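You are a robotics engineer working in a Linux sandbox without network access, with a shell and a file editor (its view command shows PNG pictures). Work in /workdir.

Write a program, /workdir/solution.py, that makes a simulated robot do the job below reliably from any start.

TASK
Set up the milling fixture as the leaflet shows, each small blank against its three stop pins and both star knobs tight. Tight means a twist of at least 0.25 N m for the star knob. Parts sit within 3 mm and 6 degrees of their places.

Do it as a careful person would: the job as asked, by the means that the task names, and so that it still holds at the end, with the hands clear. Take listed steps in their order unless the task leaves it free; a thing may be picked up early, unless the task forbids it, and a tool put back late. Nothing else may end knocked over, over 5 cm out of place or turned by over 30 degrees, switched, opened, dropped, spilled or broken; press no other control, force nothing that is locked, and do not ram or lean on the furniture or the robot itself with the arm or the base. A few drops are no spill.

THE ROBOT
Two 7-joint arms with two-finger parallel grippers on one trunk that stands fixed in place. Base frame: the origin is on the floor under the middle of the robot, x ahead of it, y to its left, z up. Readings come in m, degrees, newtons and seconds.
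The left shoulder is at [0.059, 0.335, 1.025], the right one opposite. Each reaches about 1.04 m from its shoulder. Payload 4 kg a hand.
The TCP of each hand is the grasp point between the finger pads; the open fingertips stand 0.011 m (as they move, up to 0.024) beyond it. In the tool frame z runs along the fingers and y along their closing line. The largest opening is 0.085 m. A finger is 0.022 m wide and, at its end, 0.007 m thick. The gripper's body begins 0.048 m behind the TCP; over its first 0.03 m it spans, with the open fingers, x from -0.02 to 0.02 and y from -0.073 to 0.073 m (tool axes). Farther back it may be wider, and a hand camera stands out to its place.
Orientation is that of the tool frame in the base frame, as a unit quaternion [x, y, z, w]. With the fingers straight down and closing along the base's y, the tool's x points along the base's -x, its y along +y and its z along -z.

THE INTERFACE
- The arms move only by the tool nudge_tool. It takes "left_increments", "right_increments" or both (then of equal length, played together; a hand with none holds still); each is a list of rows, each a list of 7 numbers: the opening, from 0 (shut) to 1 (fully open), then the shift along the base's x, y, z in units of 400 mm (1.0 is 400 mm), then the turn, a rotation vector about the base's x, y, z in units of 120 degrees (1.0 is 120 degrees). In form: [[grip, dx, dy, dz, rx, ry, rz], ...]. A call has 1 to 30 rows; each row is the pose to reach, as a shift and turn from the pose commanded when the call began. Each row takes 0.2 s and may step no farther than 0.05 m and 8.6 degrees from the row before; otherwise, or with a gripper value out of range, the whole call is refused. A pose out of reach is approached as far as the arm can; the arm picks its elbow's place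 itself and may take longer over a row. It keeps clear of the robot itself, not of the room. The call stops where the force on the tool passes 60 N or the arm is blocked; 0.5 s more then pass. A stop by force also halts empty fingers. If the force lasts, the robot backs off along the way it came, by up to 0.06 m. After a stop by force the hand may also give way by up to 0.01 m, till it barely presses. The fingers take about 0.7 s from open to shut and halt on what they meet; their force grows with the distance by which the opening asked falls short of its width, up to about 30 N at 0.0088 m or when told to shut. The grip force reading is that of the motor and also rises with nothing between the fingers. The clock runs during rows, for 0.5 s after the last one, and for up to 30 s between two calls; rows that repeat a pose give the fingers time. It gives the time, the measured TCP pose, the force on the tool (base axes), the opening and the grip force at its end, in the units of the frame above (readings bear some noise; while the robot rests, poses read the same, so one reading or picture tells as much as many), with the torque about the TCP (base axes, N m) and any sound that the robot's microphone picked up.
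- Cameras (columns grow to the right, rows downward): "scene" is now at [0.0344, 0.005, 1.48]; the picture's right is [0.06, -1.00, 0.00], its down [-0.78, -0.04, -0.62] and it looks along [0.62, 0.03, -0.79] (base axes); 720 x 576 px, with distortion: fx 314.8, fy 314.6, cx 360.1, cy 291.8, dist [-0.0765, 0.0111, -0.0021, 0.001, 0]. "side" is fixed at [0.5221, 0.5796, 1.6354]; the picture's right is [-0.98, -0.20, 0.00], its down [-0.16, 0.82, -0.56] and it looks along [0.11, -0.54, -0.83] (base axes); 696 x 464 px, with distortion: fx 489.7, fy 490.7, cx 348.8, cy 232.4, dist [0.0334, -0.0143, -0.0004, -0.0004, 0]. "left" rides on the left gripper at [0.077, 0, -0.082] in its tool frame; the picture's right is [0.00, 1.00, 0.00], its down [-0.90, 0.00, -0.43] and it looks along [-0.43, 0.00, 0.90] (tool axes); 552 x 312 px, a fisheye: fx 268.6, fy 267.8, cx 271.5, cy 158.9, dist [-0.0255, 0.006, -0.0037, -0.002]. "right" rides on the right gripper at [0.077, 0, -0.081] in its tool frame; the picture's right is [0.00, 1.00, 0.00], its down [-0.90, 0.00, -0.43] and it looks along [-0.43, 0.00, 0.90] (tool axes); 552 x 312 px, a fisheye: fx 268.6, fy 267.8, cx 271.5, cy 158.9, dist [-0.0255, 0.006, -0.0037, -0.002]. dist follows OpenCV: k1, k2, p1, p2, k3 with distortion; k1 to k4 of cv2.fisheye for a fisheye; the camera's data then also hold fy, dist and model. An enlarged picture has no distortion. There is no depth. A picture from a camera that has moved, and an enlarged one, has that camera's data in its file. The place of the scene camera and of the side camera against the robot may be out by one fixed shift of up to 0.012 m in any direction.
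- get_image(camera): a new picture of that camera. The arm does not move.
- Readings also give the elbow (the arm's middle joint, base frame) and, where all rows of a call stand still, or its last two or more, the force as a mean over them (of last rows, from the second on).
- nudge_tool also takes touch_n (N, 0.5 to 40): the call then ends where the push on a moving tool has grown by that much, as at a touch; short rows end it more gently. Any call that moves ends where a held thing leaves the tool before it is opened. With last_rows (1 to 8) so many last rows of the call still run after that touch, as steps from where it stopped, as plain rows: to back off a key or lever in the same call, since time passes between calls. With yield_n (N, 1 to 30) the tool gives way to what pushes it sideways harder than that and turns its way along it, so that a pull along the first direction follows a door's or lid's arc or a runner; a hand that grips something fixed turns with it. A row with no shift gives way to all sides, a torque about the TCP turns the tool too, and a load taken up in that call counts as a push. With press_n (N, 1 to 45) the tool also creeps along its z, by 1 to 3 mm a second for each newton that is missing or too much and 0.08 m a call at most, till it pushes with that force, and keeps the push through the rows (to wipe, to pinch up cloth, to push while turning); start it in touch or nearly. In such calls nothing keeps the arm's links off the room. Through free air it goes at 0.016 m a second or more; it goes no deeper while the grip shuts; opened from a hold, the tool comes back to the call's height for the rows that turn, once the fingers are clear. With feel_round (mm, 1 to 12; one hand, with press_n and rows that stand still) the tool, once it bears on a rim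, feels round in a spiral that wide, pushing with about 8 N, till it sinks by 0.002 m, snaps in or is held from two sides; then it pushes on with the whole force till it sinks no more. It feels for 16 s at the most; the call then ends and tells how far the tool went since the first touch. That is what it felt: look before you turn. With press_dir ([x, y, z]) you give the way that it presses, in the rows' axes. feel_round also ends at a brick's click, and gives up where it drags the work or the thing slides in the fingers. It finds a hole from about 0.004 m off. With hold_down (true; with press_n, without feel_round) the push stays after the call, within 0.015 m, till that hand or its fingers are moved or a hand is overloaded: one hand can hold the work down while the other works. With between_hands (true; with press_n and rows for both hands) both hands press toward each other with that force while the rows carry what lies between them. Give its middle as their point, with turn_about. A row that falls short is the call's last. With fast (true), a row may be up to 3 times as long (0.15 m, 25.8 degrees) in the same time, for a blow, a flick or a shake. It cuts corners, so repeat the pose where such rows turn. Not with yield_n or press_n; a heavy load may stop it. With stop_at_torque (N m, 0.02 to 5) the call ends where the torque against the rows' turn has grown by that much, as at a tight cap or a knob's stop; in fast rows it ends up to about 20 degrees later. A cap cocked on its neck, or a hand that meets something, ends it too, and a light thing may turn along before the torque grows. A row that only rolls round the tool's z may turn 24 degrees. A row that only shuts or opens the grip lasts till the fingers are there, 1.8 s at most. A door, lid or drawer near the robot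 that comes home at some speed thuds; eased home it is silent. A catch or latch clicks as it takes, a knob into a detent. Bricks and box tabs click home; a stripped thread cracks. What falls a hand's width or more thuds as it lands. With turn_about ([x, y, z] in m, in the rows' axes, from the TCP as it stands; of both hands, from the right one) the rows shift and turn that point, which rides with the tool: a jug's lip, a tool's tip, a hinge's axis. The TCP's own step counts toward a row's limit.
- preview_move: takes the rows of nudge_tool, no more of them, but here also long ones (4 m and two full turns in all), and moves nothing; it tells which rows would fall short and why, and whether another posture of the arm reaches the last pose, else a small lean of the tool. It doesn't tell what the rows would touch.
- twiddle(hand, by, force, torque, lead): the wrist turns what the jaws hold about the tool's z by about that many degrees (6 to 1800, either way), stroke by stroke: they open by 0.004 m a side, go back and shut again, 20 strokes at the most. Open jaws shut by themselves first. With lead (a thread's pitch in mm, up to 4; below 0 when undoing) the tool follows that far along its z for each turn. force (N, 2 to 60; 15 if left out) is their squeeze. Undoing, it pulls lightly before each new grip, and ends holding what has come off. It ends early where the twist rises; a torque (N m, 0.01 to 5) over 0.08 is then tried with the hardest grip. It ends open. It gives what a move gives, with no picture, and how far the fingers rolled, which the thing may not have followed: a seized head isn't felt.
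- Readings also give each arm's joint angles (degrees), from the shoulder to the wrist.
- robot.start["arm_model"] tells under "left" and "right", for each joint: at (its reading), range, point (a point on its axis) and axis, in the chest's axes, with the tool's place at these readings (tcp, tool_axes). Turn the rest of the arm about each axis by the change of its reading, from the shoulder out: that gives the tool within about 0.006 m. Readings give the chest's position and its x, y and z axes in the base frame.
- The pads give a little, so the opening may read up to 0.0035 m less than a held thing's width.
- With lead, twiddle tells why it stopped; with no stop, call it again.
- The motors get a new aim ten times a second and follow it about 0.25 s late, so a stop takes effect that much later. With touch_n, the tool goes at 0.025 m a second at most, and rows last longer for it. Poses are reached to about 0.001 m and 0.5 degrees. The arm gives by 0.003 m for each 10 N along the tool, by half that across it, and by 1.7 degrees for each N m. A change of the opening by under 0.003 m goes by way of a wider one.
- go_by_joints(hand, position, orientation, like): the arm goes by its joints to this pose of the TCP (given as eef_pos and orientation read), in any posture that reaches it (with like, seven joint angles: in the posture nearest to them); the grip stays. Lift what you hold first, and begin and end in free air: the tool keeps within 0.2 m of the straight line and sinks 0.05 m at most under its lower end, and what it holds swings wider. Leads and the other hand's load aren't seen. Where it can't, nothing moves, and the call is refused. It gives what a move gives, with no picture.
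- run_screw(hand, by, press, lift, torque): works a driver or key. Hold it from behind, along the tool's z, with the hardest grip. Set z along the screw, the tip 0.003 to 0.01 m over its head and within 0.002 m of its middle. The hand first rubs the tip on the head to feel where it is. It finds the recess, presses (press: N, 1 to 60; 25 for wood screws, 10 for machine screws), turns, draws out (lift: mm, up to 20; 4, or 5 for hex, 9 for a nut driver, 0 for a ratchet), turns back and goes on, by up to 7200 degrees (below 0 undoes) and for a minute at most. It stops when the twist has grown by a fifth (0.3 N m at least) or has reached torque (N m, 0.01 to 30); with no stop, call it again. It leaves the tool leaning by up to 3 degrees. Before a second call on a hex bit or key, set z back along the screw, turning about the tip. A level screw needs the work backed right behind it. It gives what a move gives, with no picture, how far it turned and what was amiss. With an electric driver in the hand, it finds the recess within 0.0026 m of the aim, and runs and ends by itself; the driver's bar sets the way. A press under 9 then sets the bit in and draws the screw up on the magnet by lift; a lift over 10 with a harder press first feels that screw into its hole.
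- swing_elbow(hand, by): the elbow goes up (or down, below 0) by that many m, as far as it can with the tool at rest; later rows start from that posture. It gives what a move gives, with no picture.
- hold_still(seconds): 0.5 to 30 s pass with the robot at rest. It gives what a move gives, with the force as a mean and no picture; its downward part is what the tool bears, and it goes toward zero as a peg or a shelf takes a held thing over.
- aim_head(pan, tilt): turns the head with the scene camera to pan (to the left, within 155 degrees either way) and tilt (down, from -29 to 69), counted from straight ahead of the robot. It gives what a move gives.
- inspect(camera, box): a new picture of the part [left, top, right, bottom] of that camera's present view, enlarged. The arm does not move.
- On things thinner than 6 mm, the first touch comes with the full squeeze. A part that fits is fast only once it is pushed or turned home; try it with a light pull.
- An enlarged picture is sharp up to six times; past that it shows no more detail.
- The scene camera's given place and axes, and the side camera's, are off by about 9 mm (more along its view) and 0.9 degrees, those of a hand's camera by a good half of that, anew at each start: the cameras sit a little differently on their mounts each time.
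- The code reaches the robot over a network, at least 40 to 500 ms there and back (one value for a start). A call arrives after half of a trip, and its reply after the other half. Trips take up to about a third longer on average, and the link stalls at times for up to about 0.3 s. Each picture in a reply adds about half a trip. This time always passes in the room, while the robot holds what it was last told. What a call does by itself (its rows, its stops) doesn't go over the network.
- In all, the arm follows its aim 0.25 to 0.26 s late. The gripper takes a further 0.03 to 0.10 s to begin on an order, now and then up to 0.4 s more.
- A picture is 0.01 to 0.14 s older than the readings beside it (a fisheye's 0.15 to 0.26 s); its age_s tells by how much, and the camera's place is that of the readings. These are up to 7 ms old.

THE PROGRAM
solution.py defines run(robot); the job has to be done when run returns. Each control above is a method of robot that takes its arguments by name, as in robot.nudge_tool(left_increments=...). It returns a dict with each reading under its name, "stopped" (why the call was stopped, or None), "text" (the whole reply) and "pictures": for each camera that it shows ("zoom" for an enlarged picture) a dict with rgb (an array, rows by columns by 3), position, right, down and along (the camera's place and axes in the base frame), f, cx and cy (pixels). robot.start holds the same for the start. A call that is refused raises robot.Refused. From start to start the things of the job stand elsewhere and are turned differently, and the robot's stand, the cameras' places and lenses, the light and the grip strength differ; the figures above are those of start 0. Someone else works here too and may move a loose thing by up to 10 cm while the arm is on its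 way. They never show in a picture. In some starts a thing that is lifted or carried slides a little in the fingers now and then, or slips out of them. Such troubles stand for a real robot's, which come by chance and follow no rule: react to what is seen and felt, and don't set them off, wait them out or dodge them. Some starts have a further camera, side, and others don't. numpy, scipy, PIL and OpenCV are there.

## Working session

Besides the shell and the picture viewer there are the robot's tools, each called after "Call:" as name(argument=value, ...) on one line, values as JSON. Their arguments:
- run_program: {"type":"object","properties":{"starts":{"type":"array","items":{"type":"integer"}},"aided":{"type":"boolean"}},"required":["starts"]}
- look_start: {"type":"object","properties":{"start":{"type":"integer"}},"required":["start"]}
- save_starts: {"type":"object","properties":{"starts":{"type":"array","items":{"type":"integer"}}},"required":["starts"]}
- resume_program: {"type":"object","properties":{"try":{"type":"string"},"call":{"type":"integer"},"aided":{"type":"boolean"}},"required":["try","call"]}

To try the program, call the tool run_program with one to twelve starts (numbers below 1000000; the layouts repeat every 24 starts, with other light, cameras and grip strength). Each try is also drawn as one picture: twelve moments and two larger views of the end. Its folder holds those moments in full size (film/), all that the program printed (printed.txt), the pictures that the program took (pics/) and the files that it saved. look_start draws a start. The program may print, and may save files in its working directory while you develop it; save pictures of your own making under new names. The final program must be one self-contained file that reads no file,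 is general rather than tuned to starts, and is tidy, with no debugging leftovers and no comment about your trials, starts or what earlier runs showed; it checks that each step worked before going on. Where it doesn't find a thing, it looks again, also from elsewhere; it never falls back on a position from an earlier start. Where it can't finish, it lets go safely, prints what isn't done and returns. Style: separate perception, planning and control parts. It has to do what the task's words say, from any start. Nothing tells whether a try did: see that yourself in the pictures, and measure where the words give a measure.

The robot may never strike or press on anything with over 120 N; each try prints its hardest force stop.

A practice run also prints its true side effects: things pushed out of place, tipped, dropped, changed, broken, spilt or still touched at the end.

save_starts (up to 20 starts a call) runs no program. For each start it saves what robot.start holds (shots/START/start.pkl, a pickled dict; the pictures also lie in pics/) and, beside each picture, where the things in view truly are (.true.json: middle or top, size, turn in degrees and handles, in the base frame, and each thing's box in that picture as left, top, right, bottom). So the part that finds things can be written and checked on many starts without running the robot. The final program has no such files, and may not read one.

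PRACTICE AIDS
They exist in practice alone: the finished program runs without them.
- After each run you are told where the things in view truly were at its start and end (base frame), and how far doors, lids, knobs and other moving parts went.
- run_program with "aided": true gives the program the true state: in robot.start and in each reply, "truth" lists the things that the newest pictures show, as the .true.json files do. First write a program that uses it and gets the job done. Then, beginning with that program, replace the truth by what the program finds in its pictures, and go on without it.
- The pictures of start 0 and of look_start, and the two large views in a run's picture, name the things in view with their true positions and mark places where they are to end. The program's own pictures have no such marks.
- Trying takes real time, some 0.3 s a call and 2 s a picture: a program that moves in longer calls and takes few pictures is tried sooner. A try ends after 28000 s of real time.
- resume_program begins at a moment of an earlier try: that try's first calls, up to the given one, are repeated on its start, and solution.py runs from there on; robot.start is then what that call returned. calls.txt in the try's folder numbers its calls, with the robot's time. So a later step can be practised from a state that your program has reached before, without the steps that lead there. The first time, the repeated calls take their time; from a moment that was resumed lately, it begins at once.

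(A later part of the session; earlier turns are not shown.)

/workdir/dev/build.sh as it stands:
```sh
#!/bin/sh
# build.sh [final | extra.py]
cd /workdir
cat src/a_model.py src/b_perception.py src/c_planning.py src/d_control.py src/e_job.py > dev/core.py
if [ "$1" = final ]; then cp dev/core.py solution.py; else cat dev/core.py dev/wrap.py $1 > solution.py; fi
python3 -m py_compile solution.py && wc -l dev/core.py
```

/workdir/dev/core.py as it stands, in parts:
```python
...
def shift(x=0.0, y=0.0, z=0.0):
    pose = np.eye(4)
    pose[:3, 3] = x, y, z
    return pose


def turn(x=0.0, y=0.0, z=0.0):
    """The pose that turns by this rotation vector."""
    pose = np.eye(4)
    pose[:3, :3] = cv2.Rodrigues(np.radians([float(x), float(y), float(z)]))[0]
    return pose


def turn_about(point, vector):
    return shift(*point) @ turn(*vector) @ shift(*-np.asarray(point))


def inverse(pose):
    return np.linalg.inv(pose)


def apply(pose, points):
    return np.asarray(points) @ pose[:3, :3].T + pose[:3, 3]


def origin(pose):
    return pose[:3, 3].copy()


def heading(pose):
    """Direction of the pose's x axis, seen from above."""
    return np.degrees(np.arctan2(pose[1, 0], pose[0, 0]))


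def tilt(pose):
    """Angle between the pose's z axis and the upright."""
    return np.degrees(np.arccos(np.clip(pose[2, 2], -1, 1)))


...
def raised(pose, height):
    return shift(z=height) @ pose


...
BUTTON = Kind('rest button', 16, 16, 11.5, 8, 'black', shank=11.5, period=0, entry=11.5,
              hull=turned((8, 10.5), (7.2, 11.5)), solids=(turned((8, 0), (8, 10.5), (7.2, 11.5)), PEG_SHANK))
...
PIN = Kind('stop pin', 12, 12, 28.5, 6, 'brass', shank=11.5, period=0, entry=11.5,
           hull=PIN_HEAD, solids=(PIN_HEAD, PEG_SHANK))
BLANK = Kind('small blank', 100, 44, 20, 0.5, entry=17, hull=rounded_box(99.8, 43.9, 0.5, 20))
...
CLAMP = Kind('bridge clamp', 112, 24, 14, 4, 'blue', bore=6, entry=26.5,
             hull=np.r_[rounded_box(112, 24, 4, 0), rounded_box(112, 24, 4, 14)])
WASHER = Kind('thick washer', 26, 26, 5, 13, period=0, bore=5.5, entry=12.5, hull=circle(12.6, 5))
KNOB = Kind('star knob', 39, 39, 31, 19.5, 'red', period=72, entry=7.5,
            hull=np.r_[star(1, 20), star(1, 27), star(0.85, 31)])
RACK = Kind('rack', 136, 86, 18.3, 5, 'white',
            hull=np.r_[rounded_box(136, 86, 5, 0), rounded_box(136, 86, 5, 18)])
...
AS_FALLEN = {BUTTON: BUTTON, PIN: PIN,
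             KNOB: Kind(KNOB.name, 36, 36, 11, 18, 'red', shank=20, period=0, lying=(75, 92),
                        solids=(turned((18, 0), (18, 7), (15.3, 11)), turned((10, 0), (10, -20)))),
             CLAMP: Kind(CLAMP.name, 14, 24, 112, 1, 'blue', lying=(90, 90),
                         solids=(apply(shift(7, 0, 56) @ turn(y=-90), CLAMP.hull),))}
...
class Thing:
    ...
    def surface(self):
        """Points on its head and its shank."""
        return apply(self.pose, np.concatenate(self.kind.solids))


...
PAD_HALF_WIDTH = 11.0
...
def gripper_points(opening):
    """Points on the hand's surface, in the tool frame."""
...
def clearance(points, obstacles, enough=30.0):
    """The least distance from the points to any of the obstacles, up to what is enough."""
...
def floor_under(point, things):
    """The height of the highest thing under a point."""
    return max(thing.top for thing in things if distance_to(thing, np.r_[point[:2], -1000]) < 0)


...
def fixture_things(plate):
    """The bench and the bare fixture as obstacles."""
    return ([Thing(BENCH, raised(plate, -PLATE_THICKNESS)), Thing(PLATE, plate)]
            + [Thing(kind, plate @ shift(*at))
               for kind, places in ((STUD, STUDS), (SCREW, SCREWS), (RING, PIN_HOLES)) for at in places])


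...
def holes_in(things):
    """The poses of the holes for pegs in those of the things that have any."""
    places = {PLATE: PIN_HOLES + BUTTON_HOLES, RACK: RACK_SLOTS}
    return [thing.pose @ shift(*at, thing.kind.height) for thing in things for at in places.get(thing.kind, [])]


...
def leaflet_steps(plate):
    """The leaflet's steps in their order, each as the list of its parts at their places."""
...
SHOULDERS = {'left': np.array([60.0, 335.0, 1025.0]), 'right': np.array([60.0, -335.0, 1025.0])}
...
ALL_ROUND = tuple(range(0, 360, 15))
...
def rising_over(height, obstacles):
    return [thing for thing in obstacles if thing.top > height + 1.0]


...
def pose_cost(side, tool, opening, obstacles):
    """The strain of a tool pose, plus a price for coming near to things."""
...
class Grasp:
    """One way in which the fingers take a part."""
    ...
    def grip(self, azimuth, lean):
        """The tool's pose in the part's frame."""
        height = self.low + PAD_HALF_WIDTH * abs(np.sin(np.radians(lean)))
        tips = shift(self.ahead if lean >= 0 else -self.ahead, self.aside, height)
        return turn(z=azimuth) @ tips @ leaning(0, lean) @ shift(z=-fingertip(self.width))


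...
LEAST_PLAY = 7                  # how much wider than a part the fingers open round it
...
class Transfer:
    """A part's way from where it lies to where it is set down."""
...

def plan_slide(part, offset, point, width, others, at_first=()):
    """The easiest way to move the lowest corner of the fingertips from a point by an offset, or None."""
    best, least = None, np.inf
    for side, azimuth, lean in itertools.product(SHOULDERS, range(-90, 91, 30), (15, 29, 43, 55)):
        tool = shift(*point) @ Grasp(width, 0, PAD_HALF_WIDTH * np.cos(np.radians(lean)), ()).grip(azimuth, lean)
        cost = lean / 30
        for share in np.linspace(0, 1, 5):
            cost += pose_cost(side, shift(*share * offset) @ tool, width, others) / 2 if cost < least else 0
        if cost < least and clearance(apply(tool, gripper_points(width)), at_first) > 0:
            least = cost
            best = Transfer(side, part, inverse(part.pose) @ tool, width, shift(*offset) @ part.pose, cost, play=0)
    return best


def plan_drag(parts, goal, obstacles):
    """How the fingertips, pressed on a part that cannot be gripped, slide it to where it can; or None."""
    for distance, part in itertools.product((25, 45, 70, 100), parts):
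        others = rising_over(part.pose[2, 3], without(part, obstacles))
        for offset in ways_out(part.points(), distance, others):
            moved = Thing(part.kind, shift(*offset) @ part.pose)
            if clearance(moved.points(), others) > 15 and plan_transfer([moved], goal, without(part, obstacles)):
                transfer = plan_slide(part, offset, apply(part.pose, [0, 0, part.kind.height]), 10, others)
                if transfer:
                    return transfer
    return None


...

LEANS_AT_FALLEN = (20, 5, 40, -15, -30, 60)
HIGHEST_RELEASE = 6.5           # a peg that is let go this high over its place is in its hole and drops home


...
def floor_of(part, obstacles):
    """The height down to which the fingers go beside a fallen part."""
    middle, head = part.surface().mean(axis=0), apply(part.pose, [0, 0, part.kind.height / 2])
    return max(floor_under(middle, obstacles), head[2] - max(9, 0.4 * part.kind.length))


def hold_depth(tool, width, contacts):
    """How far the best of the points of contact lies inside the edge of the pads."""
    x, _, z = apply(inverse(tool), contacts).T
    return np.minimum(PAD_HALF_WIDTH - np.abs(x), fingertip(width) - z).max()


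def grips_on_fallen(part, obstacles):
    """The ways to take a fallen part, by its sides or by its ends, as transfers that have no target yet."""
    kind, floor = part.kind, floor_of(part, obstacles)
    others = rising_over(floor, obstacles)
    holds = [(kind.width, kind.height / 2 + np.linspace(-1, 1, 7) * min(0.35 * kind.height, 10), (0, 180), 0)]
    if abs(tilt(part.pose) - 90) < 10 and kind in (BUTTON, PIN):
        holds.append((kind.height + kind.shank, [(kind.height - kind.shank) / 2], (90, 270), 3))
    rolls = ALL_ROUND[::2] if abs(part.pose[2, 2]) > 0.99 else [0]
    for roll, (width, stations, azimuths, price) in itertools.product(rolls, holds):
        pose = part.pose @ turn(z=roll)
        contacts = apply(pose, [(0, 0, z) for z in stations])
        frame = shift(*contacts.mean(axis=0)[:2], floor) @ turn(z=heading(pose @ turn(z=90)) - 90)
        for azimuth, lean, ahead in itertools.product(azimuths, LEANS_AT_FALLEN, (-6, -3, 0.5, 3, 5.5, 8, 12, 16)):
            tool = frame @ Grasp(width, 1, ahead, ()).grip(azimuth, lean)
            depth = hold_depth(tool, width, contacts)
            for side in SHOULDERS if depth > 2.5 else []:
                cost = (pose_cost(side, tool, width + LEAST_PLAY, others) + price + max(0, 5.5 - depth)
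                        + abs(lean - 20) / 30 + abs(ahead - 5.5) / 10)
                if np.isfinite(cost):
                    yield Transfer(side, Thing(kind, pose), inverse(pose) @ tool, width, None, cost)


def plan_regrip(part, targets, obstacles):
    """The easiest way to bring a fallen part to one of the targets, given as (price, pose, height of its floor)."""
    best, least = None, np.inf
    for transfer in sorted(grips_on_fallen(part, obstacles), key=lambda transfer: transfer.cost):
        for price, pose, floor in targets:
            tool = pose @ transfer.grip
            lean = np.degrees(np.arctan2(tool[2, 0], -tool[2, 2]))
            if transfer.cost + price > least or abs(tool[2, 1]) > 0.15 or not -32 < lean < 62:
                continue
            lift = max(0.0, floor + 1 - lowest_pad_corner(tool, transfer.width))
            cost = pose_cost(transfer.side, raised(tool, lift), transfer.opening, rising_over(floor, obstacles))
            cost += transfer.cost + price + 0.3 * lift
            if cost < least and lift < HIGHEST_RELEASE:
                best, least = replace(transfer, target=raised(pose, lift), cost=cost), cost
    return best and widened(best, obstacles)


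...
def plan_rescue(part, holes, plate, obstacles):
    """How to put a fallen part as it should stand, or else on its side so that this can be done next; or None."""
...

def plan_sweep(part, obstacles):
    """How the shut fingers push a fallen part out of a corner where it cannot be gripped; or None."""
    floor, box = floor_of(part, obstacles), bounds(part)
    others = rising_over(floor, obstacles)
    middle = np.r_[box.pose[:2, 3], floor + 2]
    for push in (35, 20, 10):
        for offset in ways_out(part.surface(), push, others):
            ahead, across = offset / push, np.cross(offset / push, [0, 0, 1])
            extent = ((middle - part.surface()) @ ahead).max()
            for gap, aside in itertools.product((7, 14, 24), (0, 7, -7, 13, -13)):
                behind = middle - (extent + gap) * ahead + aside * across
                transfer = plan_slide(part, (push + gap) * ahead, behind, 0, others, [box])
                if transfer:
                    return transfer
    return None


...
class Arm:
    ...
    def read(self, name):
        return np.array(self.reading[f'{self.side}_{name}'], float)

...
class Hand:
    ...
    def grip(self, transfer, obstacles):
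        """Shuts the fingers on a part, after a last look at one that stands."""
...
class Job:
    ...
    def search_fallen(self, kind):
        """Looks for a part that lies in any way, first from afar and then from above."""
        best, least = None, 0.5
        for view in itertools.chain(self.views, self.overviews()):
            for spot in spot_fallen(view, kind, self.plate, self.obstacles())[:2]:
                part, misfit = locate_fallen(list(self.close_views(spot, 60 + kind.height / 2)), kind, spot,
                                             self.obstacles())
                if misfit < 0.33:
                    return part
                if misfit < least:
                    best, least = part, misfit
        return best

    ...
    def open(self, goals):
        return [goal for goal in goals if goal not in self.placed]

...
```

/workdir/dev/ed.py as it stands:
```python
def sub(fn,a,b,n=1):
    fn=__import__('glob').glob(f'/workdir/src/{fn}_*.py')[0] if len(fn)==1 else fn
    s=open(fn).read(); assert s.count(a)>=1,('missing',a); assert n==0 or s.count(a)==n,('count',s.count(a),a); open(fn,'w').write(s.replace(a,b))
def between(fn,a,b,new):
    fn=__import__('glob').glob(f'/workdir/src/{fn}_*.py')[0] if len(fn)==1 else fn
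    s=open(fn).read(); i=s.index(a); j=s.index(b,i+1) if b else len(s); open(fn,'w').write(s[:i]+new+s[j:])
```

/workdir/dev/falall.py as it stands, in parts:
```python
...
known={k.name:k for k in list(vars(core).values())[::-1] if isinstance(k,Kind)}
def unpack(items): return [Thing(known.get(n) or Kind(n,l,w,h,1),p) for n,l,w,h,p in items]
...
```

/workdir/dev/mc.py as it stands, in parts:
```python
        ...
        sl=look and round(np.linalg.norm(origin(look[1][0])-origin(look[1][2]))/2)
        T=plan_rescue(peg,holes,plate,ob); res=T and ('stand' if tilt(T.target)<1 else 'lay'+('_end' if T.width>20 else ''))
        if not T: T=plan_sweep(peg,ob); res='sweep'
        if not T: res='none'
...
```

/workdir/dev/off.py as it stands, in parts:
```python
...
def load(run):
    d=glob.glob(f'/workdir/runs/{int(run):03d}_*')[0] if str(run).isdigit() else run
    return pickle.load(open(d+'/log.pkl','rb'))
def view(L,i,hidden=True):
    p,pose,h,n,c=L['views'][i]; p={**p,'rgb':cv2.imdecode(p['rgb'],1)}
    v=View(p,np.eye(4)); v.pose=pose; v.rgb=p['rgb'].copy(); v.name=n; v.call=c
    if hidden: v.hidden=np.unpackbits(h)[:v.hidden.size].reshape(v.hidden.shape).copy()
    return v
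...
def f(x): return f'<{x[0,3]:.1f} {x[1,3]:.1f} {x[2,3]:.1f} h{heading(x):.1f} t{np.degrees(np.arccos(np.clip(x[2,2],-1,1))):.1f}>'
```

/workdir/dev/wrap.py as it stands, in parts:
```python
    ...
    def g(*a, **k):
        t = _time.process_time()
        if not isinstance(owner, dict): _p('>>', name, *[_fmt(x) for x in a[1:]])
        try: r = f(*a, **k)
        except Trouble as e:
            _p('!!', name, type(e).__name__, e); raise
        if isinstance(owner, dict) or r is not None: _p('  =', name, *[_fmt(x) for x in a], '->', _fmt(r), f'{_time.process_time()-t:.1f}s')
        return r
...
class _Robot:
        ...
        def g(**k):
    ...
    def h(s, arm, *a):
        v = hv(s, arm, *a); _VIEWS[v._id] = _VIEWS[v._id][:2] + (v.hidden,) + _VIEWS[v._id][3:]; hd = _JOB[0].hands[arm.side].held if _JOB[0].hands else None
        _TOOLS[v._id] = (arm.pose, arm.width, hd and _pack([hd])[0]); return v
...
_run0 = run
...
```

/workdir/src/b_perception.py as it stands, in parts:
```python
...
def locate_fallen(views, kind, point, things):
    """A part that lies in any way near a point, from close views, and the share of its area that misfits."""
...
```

```bash
cd /workdir/dev; cat > /tmp/e.py <<'E'
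from ed import *
sub('e','best, least = None, 0.5','best, least = None, 0.42')
between('c','def plan_slide(','def plan_drag(','''def plan_slide(part, offset, point, width, others, pushed=None):
    """The easiest way to move the lowest corner of the fingertips from a point by an offset, or None.

    If a thing is to be pushed, the fingers begin clear of it and then run well into it."""
    best, least = None, np.inf
    for side, azimuth, lean in itertools.product(SHOULDERS, range(-90, 91, 30), (15, 29, 43, 55)):
        tool = shift(*point) @ Grasp(width, 0, PAD_HALF_WIDTH * np.cos(np.radians(lean)), ()).grip(azimuth, lean)
        way = [shift(*share * offset) @ tool for share in np.linspace(0, 1, 5)]
        cost = lean / 30
        for pose in way:
            cost += pose_cost(side, pose, width, others) / 2 if cost < least else 0
        if cost < least and pushed:
            gaps = [clearance(apply(pose, gripper_points(width)), [pushed]) for pose in way]
            cost += 0 if gaps[0] > 0 and min(gaps) < -3.5 else np.inf
        if cost < least:
            least = cost
            best = Transfer(side, part, inverse(part.pose) @ tool, width, shift(*offset) @ part.pose, cost, play=0)
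    return best


''')
between('c','def grips_on_fallen(','def plan_regrip(','''def holds_on_fallen(part, others):
    """The ways in which a fallen part can lie between the pads: (pose, grasp, points of contact, play)."""
    kind, level = part.kind, abs(tilt(part.pose) - 90) < 10
    sides = Grasp(kind.width, 1, 0, (0, 180))
    axis = np.outer(kind.height / 2 + np.linspace(-1, 1, 7) * min(0.35 * kind.height, 10), [0, 0, 1])
    for roll in ALL_ROUND[::2] if abs(part.pose[2, 2]) > 0.99 else [0]:
        yield part.pose @ turn(z=roll), sides, apply(part.pose, axis), LEAST_PLAY
    if level and kind in (BUTTON, PIN):
        ends = Grasp(kind.height + kind.shank, 1, 0, (90, 270), price=3)
        yield part.pose, ends, apply(part.pose, [(0, 0, (kind.height - kind.shank) / 2)]), LEAST_PLAY
    # Pads that shut askew on a lying pin turn it into line.
    for skew in (-35, 35) if level and kind is PIN else ():
        pose = turn_about(apply(part.pose, axis.mean(axis=0)), (0, 0, skew)) @ part.pose
        if clearance(Thing(kind, pose).surface(), others) > 1:
            yield pose, replace(sides, price=2.5), apply(pose, axis), LEAST_PLAY + 16


def grips_on_fallen(part, obstacles):
    """The ways to take a fallen part, as transfers that have no target yet."""
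    floor = floor_of(part, obstacles)
    others = rising_over(floor, obstacles)
    for pose, grasp, contacts, play in holds_on_fallen(part, others):
        frame = shift(*contacts.mean(axis=0)[:2], floor) @ turn(z=heading(pose @ turn(z=90)) - 90)
        for azimuth, lean, ahead in itertools.product(grasp.azimuths, LEANS_AT_FALLEN, AHEAD_OF_FALLEN):
            tool = frame @ replace(grasp, ahead=ahead).grip(azimuth, lean)
            depth = hold_depth(tool, grasp.width, contacts)
            for side in SHOULDERS if depth > 2.5 else []:
                cost = (pose_cost(side, tool, grasp.width + play, others) + grasp.price + max(0, 5.5 - depth)
                        + abs(lean - 20) / 30 + abs(ahead - 5.5) / 10)
                if np.isfinite(cost):
                    yield Transfer(side, Thing(part.kind, pose), inverse(pose) @ tool, grasp.width, None, cost, play)


''')
sub('c','''LEANS_AT_FALLEN = (20, 5, 40, -15, -30, 60)
''','''LEANS_AT_FALLEN = (20, 5, 40, -15, -30, 60)
AHEAD_OF_FALLEN = (-7.7, -5.5, -3, 0.5, 3, 5.5, 8, 12, 16)
''')
sub('c','''            cost = pose_cost(transfer.side, raised(tool, lift), transfer.opening, rising_over(floor, obstacles))
''','''            cost = pose_cost(transfer.side, raised(tool, lift), transfer.width + LEAST_PLAY,
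                             rising_over(floor, obstacles))
''')
sub('c','''            extent = ((middle - part.surface()) @ ahead).max()
            for gap, aside in itertools.product((7, 14, 24), (0, 7, -7, 13, -13)):
''','''            extent = ((middle - part.surface()) @ ahead).max()
            if floor > plate[2, 3] - 1 and ahead[0] > 0:
                continue                # it might roll off the far side of the plate and out of reach
            for gap, aside in itertools.product((7, 14, 24), (0, 7, -7, 13, -13)):
''')
sub('c','behind, 0, others, [box])','behind, 0, others, box)')
sub('c','def plan_sweep(part, obstacles):','def plan_sweep(part, plate, obstacles):')
sub('e','plan_sweep(part, obstacles)','plan_sweep(part, self.plate, obstacles)')
sub('mc.py','plan_sweep(peg,ob)','plan_sweep(peg,plate,ob)')
sub('mc.py',"if T.width>20 else ''))","if T.width>20 else ''))+('_skew' if T.play>20 else '')")
E
python3 - < /tmp/e.py; ./build.sh
cat > rp.py <<'E'
"""rp.py RUN:view ...: re-plan rescue"""
from falall import *
import time
for a in sys.argv[1:]:
    r,i=a.split(':'); i=int(i); d='../runs/'+r; L=load(d); T=open(d+'/trace.txt').read()
    m=re.search(r'= locate_fallen \(view(%d),.*?\) ([a-z ]+) \[(.*?)\]'%i,T); kind=AS_FALLEN[known[m[2]]]; p=np.array(m[3].split(),float); vs=[view(L,i+k) for k in range(4)]
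    c=[c for c in L['snap'] if c<=vs[0].call]; ob=fixture_things(L['plate'])+sum([unpack(x) for x in L['snap'][max(c)].values()],[])
    peg,mis=locate_fallen(vs,kind,p,ob); plate=L['plate']
    holes=[h for h in holes_in([t for t in ob if t.kind is RACK])+[g.pose for g in leaflet_steps(plate)[kind is PIN]] if floor_under(origin(h),ob)<h[2,3]+2]
    for T in plan_rescue(peg,holes,plate,ob), plan_sweep(peg,plate,ob):
        print(a,f(peg.pose),T and (T.side,f(T.part.pose),f(T.part.pose@T.grip),T.width,T.play,f(T.target),round(T.cost,1)))
E
python3 rp.py 032_start104:55 032_start104:83 032_start107:56 032_start122:52 032_start103:57; for s in 1 2 3 4; do python3 mc.py $s 25 031_start9$((5+s)) 032_start10$((1+s)) > /tmp/mc$s.txt & done; wait; cat /tmp/mc?.txt | cut -c1-330
```

```text
1911 dev/core.py
032_start104:55 <602.2 -128.0 745.8 h16.6 t90.0> ('left', '<602.2 -128.0 745.8 h16.6 t90.0>', '<607.6 -116.3 764.4 h-73.4 t175.0>', 40.0, 7, '<573.6 435.4 745.8 h75.0 t90.0>', np.float64(13.5))
032_start104:55 <602.2 -128.0 745.8 h16.6 t90.0> ('right', '<602.2 -128.0 745.8 h16.6 t90.0>', '<644.8 -120.2 768.0 h90.0 t165.0>', 0, 0, '<568.7 -122.1 745.8 h16.6 t90.0>', np.float64(11.8))
032_start104:83 <573.1 -139.4 745.8 h16.0 t90.0> ('left', '<573.1 -139.4 745.8 h16.0 t90.0>', '<578.6 -127.8 764.4 h-74.0 t175.0>', 40.0, 7, '<573.6 435.4 745.8 h75.0 t90.0>', np.float64(13.8))
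032_start104:83 <573.1 -139.4 745.8 h16.0 t90.0> None
032_start107:56 <782.4 104.8 771.8 h83.3 t90.0> ('left', '<790.9 106.4 771.8 h118.3 t90.0>', '<777.9 130.6 788.6 h-61.7 t120.0>', 12, 24, '<567.3 244.3 759.3 h172.3 t0.0>', np.float64(9.5))
032_start107:56 <782.4 104.8 771.8 h83.3 t90.0> ('left', '<782.4 104.8 771.8 h83.3 t90.0>', '<803.3 101.8 794.0 h-30.0 t165.0>', 0, 0, '<746.1 125.8 771.8 h83.3 t90.0>', np.float64(0.8))
032_start122:52 <776.3 -17.4 771.0 h22.3 t90.0> ('right', '<776.3 -17.4 771.0 h22.3 t90.0>', '<789.1 -12.1 792.8 h22.3 t160.0>', 12, 12, '<594.9 -361.8 746.0 h15.0 t90.0>', np.float64(2.5))
032_start122:52 <776.3 -17.4 771.0 h22.3 t90.0> ('right', '<776.3 -17.4 771.0 h22.3 t90.0>', '<800.2 4.5 793.5 h60.0 t151.0>', 0, 0, '<749.3 -49.5 771.0 h22.3 t90.0>', np.float64(2.0))
032_start103:57 <767.8 -32.5 771.1 h53.1 t90.0> ('right', '<762.8 -25.5 771.1 h18.1 t90.0>', '<783.6 -18.7 792.9 h18.1 t160.0>', 12, 26, '<569.8 -360.0 746.1 h0.0 t90.0>', np.float64(6.3))
032_start103:57 <767.8 -32.5 771.1 h53.1 t90.0> ('right', '<767.8 -32.5 771.1 h53.1 t90.0>', '<788.5 -5.9 793.6 h30.0 t151.0>', 0, 0, '<740.8 -64.6 771.1 h53.1 t90.0>', np.float64(1.0))
031_start96 rest button <635.9 231.6 751.3 h180.0 t180.0> sweep ('left', '<662.1 236.4 768.0 h-60.0 t165.0>', array([-31.5 , -37.54]), np.float64(4.6)) 7.2s 114
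032_start102 stop pin <657.7 -93.9 746.1 h18.6 t90.0> none None 22.0s 114
032_start102 rest button <672.6 238.7 751.6 h180.0 t180.0> sweep ('left', '<681.7 263.8 768.4 h0.0 t165.0>', array([ 16.76, -46.04]), np.float64(3.1)) 7.2s 114
[(('look', 114), 49), (('look', 156), 1), (('rest button', 'lay'), 21), (('rest button', 'lay_end'), 5), (('rest button', 'stand'), 12), (('rest button', 'sweep'), 2), (('stop pin', 'lay'), 3), (('stop pin', 'lay_end'), 2), (('stop pin', 'none'), 1), (('stop pin', 'stand'), 4)]
031_start97 stop pin <758.1 61.1 771.3 h54.0 t90.0> none None 1.5s 114
031_start97 rest button <678.8 168.9 751.8 h180.0 t180.0> none None 14.4s 114
031_start97 rest button <672.7 177.1 748.3 h-112.0 t90.0> none None 7.2s 114
031_start97 rest button <662.6 229.1 748.3 h-63.3 t90.0> sweep ('left', '<669.2 249.0 768.6 h60.0 t165.0>', array([-27.  , -32.17]), np.float64(12.8)) 2.1s 114
031_start97 stop pin <717.2 -37.6 771.3 h42.3 t90.0> none None 7.9s 114
031_start97 stop pin <710.1 76.0 771.3 h16.1 t90.0> none None 6.2s 114
032_start103 stop pin <662.9 -166.0 746.1 h-89.2 t90.0> none None 12.3s 114
032_start103 stop pin <675.8 -103.5 746.1 h29.9 t90.0> sweep ('right', '<711.2 -109.9 767.3 h90.0 t137.0>', array([-16.74,  -2.95]), np.float64(7.0)) 18.1s 114
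032_start103 rest button <692.1 23.3 773.1 h34.5 t90.0> sweep ('right', '<719.4 22.1 790.0 h90.0 t125.0>', array([-31.5 , -37.54]), np.float64(7.8)) 1.2s 114
032_start103 rest button <723.5 174.0 748.1 h-137.0 t90.0> sweep ('left', '<748.8 188.0 765.0 h-90.0 t125.0>', array([-42.44,  24.5 ]), np.float64(9.5)) 2.9s 114
[(('look', 114), 50), (('rest button', 'lay'), 18), (('rest button', 'lay_end'), 3), (('rest button', 'none'), 2), (('rest button', 'stand'), 6), (('rest button', 'sweep'), 3), (('stop pin', 'lay'), 3), (('stop pin', 'lay_end'), 2), (('stop pin', 'lay_skew'), 1), (('stop pin', 'none'), 4), (('stop pin', 'stand'), 5), (('stop pin
031_start98 stop pin <650.6 -224.5 764.3 h-149.3 t90.0> sweep ('right', '<660.6 -249.6 783.5 h-0.0 t165.0>', array([ 0., 42.]), np.float64(3.1)) 6.1s 114
031_start98 rest button <708.8 202.8 748.0 h-54.1 t90.0> sweep ('left', '<701.8 184.4 768.5 h-90.0 t151.0>', array([ 0., 42.]), np.float64(8.9)) 3.9s 114
031_start98 rest button <708.8 44.0 773.0 h139.9 t90.0> sweep ('right', '<727.4 17.2 789.9 h90.0 t125.0>', array([-5.81, 15.97]), np.float64(6.9)) 7.2s 114
032_start104 rest button <628.3 46.2 747.8 h123.9 t90.0> sweep ('left', '<621.6 25.7 768.3 h-60.0 t151.0>', array([-14.36,  39.47]), np.float64(2.9)) 2.8s 114
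032_start104 stop pin <787.7 -96.1 745.8 h-129.7 t90.0> sweep ('right', '<756.1 -100.9 768.0 h60.0 t165.0>', array([33.48, -5.9 ]), np.float64(7.3)) 5.7s 114
032_start104 rest button <701.4 179.1 747.8 h-127.1 t90.0> sweep ('left', '<674.5 178.7 768.0 h90.0 t165.0>', array([48.26,  8.51]), np.float64(6.9)) 2.4s 114
032_start104 rest button <653.7 183.3 751.3 h180.0 t180.0> sweep ('left', '<679.2 185.0 768.0 h-30.0 t165.0>', array([-23.64,  -4.17]), np.float64(8.4)) 14.8s 114
032_start104 rest button <674.8 186.6 747.8 h-50.3 t90.0> sweep ('left', '<697.5 187.7 768.0 h-30.0 t165.0>', array([-26.59,  -4.69]), np.float64(3.6)) 5.4s 114
[(('look', 114), 50), (('rest button', 'lay'), 10), (('rest button', 'lay_end'), 4), (('rest button', 'stand'), 11), (('rest button', 'sweep'), 6), (('stop pin', 'lay'), 5), (('stop pin', 'lay_end'), 2), (('stop pin', 'lay_skew'), 2), (('stop pin', 'stand'), 5), (('stop pin', 'stand_skew'), 3), (('stop pin', 'sweep'), 2)]
031_start99 stop pin <679.1 -89.1 746.0 h-21.9 t90.0> sweep ('left', '<717.2 -104.3 768.3 h-60.0 t165.0>', array([-41.36,  -7.29]), np.float64(3.2)) 7.5s 114
031_start99 rest button <603.2 231.0 748.0 h-9.9 t90.0> sweep ('left', '<576.9 224.2 768.3 h-90.0 t165.0>', array([48.26, -8.51]), np.float64(7.1)) 5.6s 114
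032_start105 rest button <610.2 84.1 748.1 h164.8 t90.0> sweep ('right', '<583.1 81.0 768.3 h90.0 t165.0>', array([29.44, 17.  ]), np.float64(6.4)) 17.5s 114
032_start105 rest button <582.2 189.7 748.1 h43.3 t90.0> sweep ('left', '<557.0 191.4 768.6 h-90.0 t151.0>', array([ 42.44, -24.5 ]), np.float64(7.3)) 2.0s 114
[(('look', 114), 48), (('look', 133), 1), (('look', 84), 1), (('rest button', 'lay'), 21), (('rest button', 'lay_end'), 4), (('rest button', 'stand'), 6), (('rest button', 'sweep'), 3), (('stop pin', 'lay'), 4), (('stop pin', 'lay_end'), 3), (('stop pin', 'stand'), 6), (('stop pin', 'stand_skew'), 2), (('stop pin', 'sweep'), 1)]
```

```bash
cd /workdir/dev; cat > drop4.py <<'E'
def _main(robot):
    _DROP.update({BUTTON: list(_RNG.permutation([1,0,0,0,0,0])), PIN: list(_RNG.permutation([1,1,0,0,0,0]))})
    k = [BLANK, CLAMP, WASHER, KNOB]
    _DROP.update({k[i]: list(_RNG.permutation([1, 0])) for i in _RNG.permutation(4)[:2]})
    _run0(robot)
E
./build.sh dev/drop4.py
```

```text
1911 dev/core.py
```

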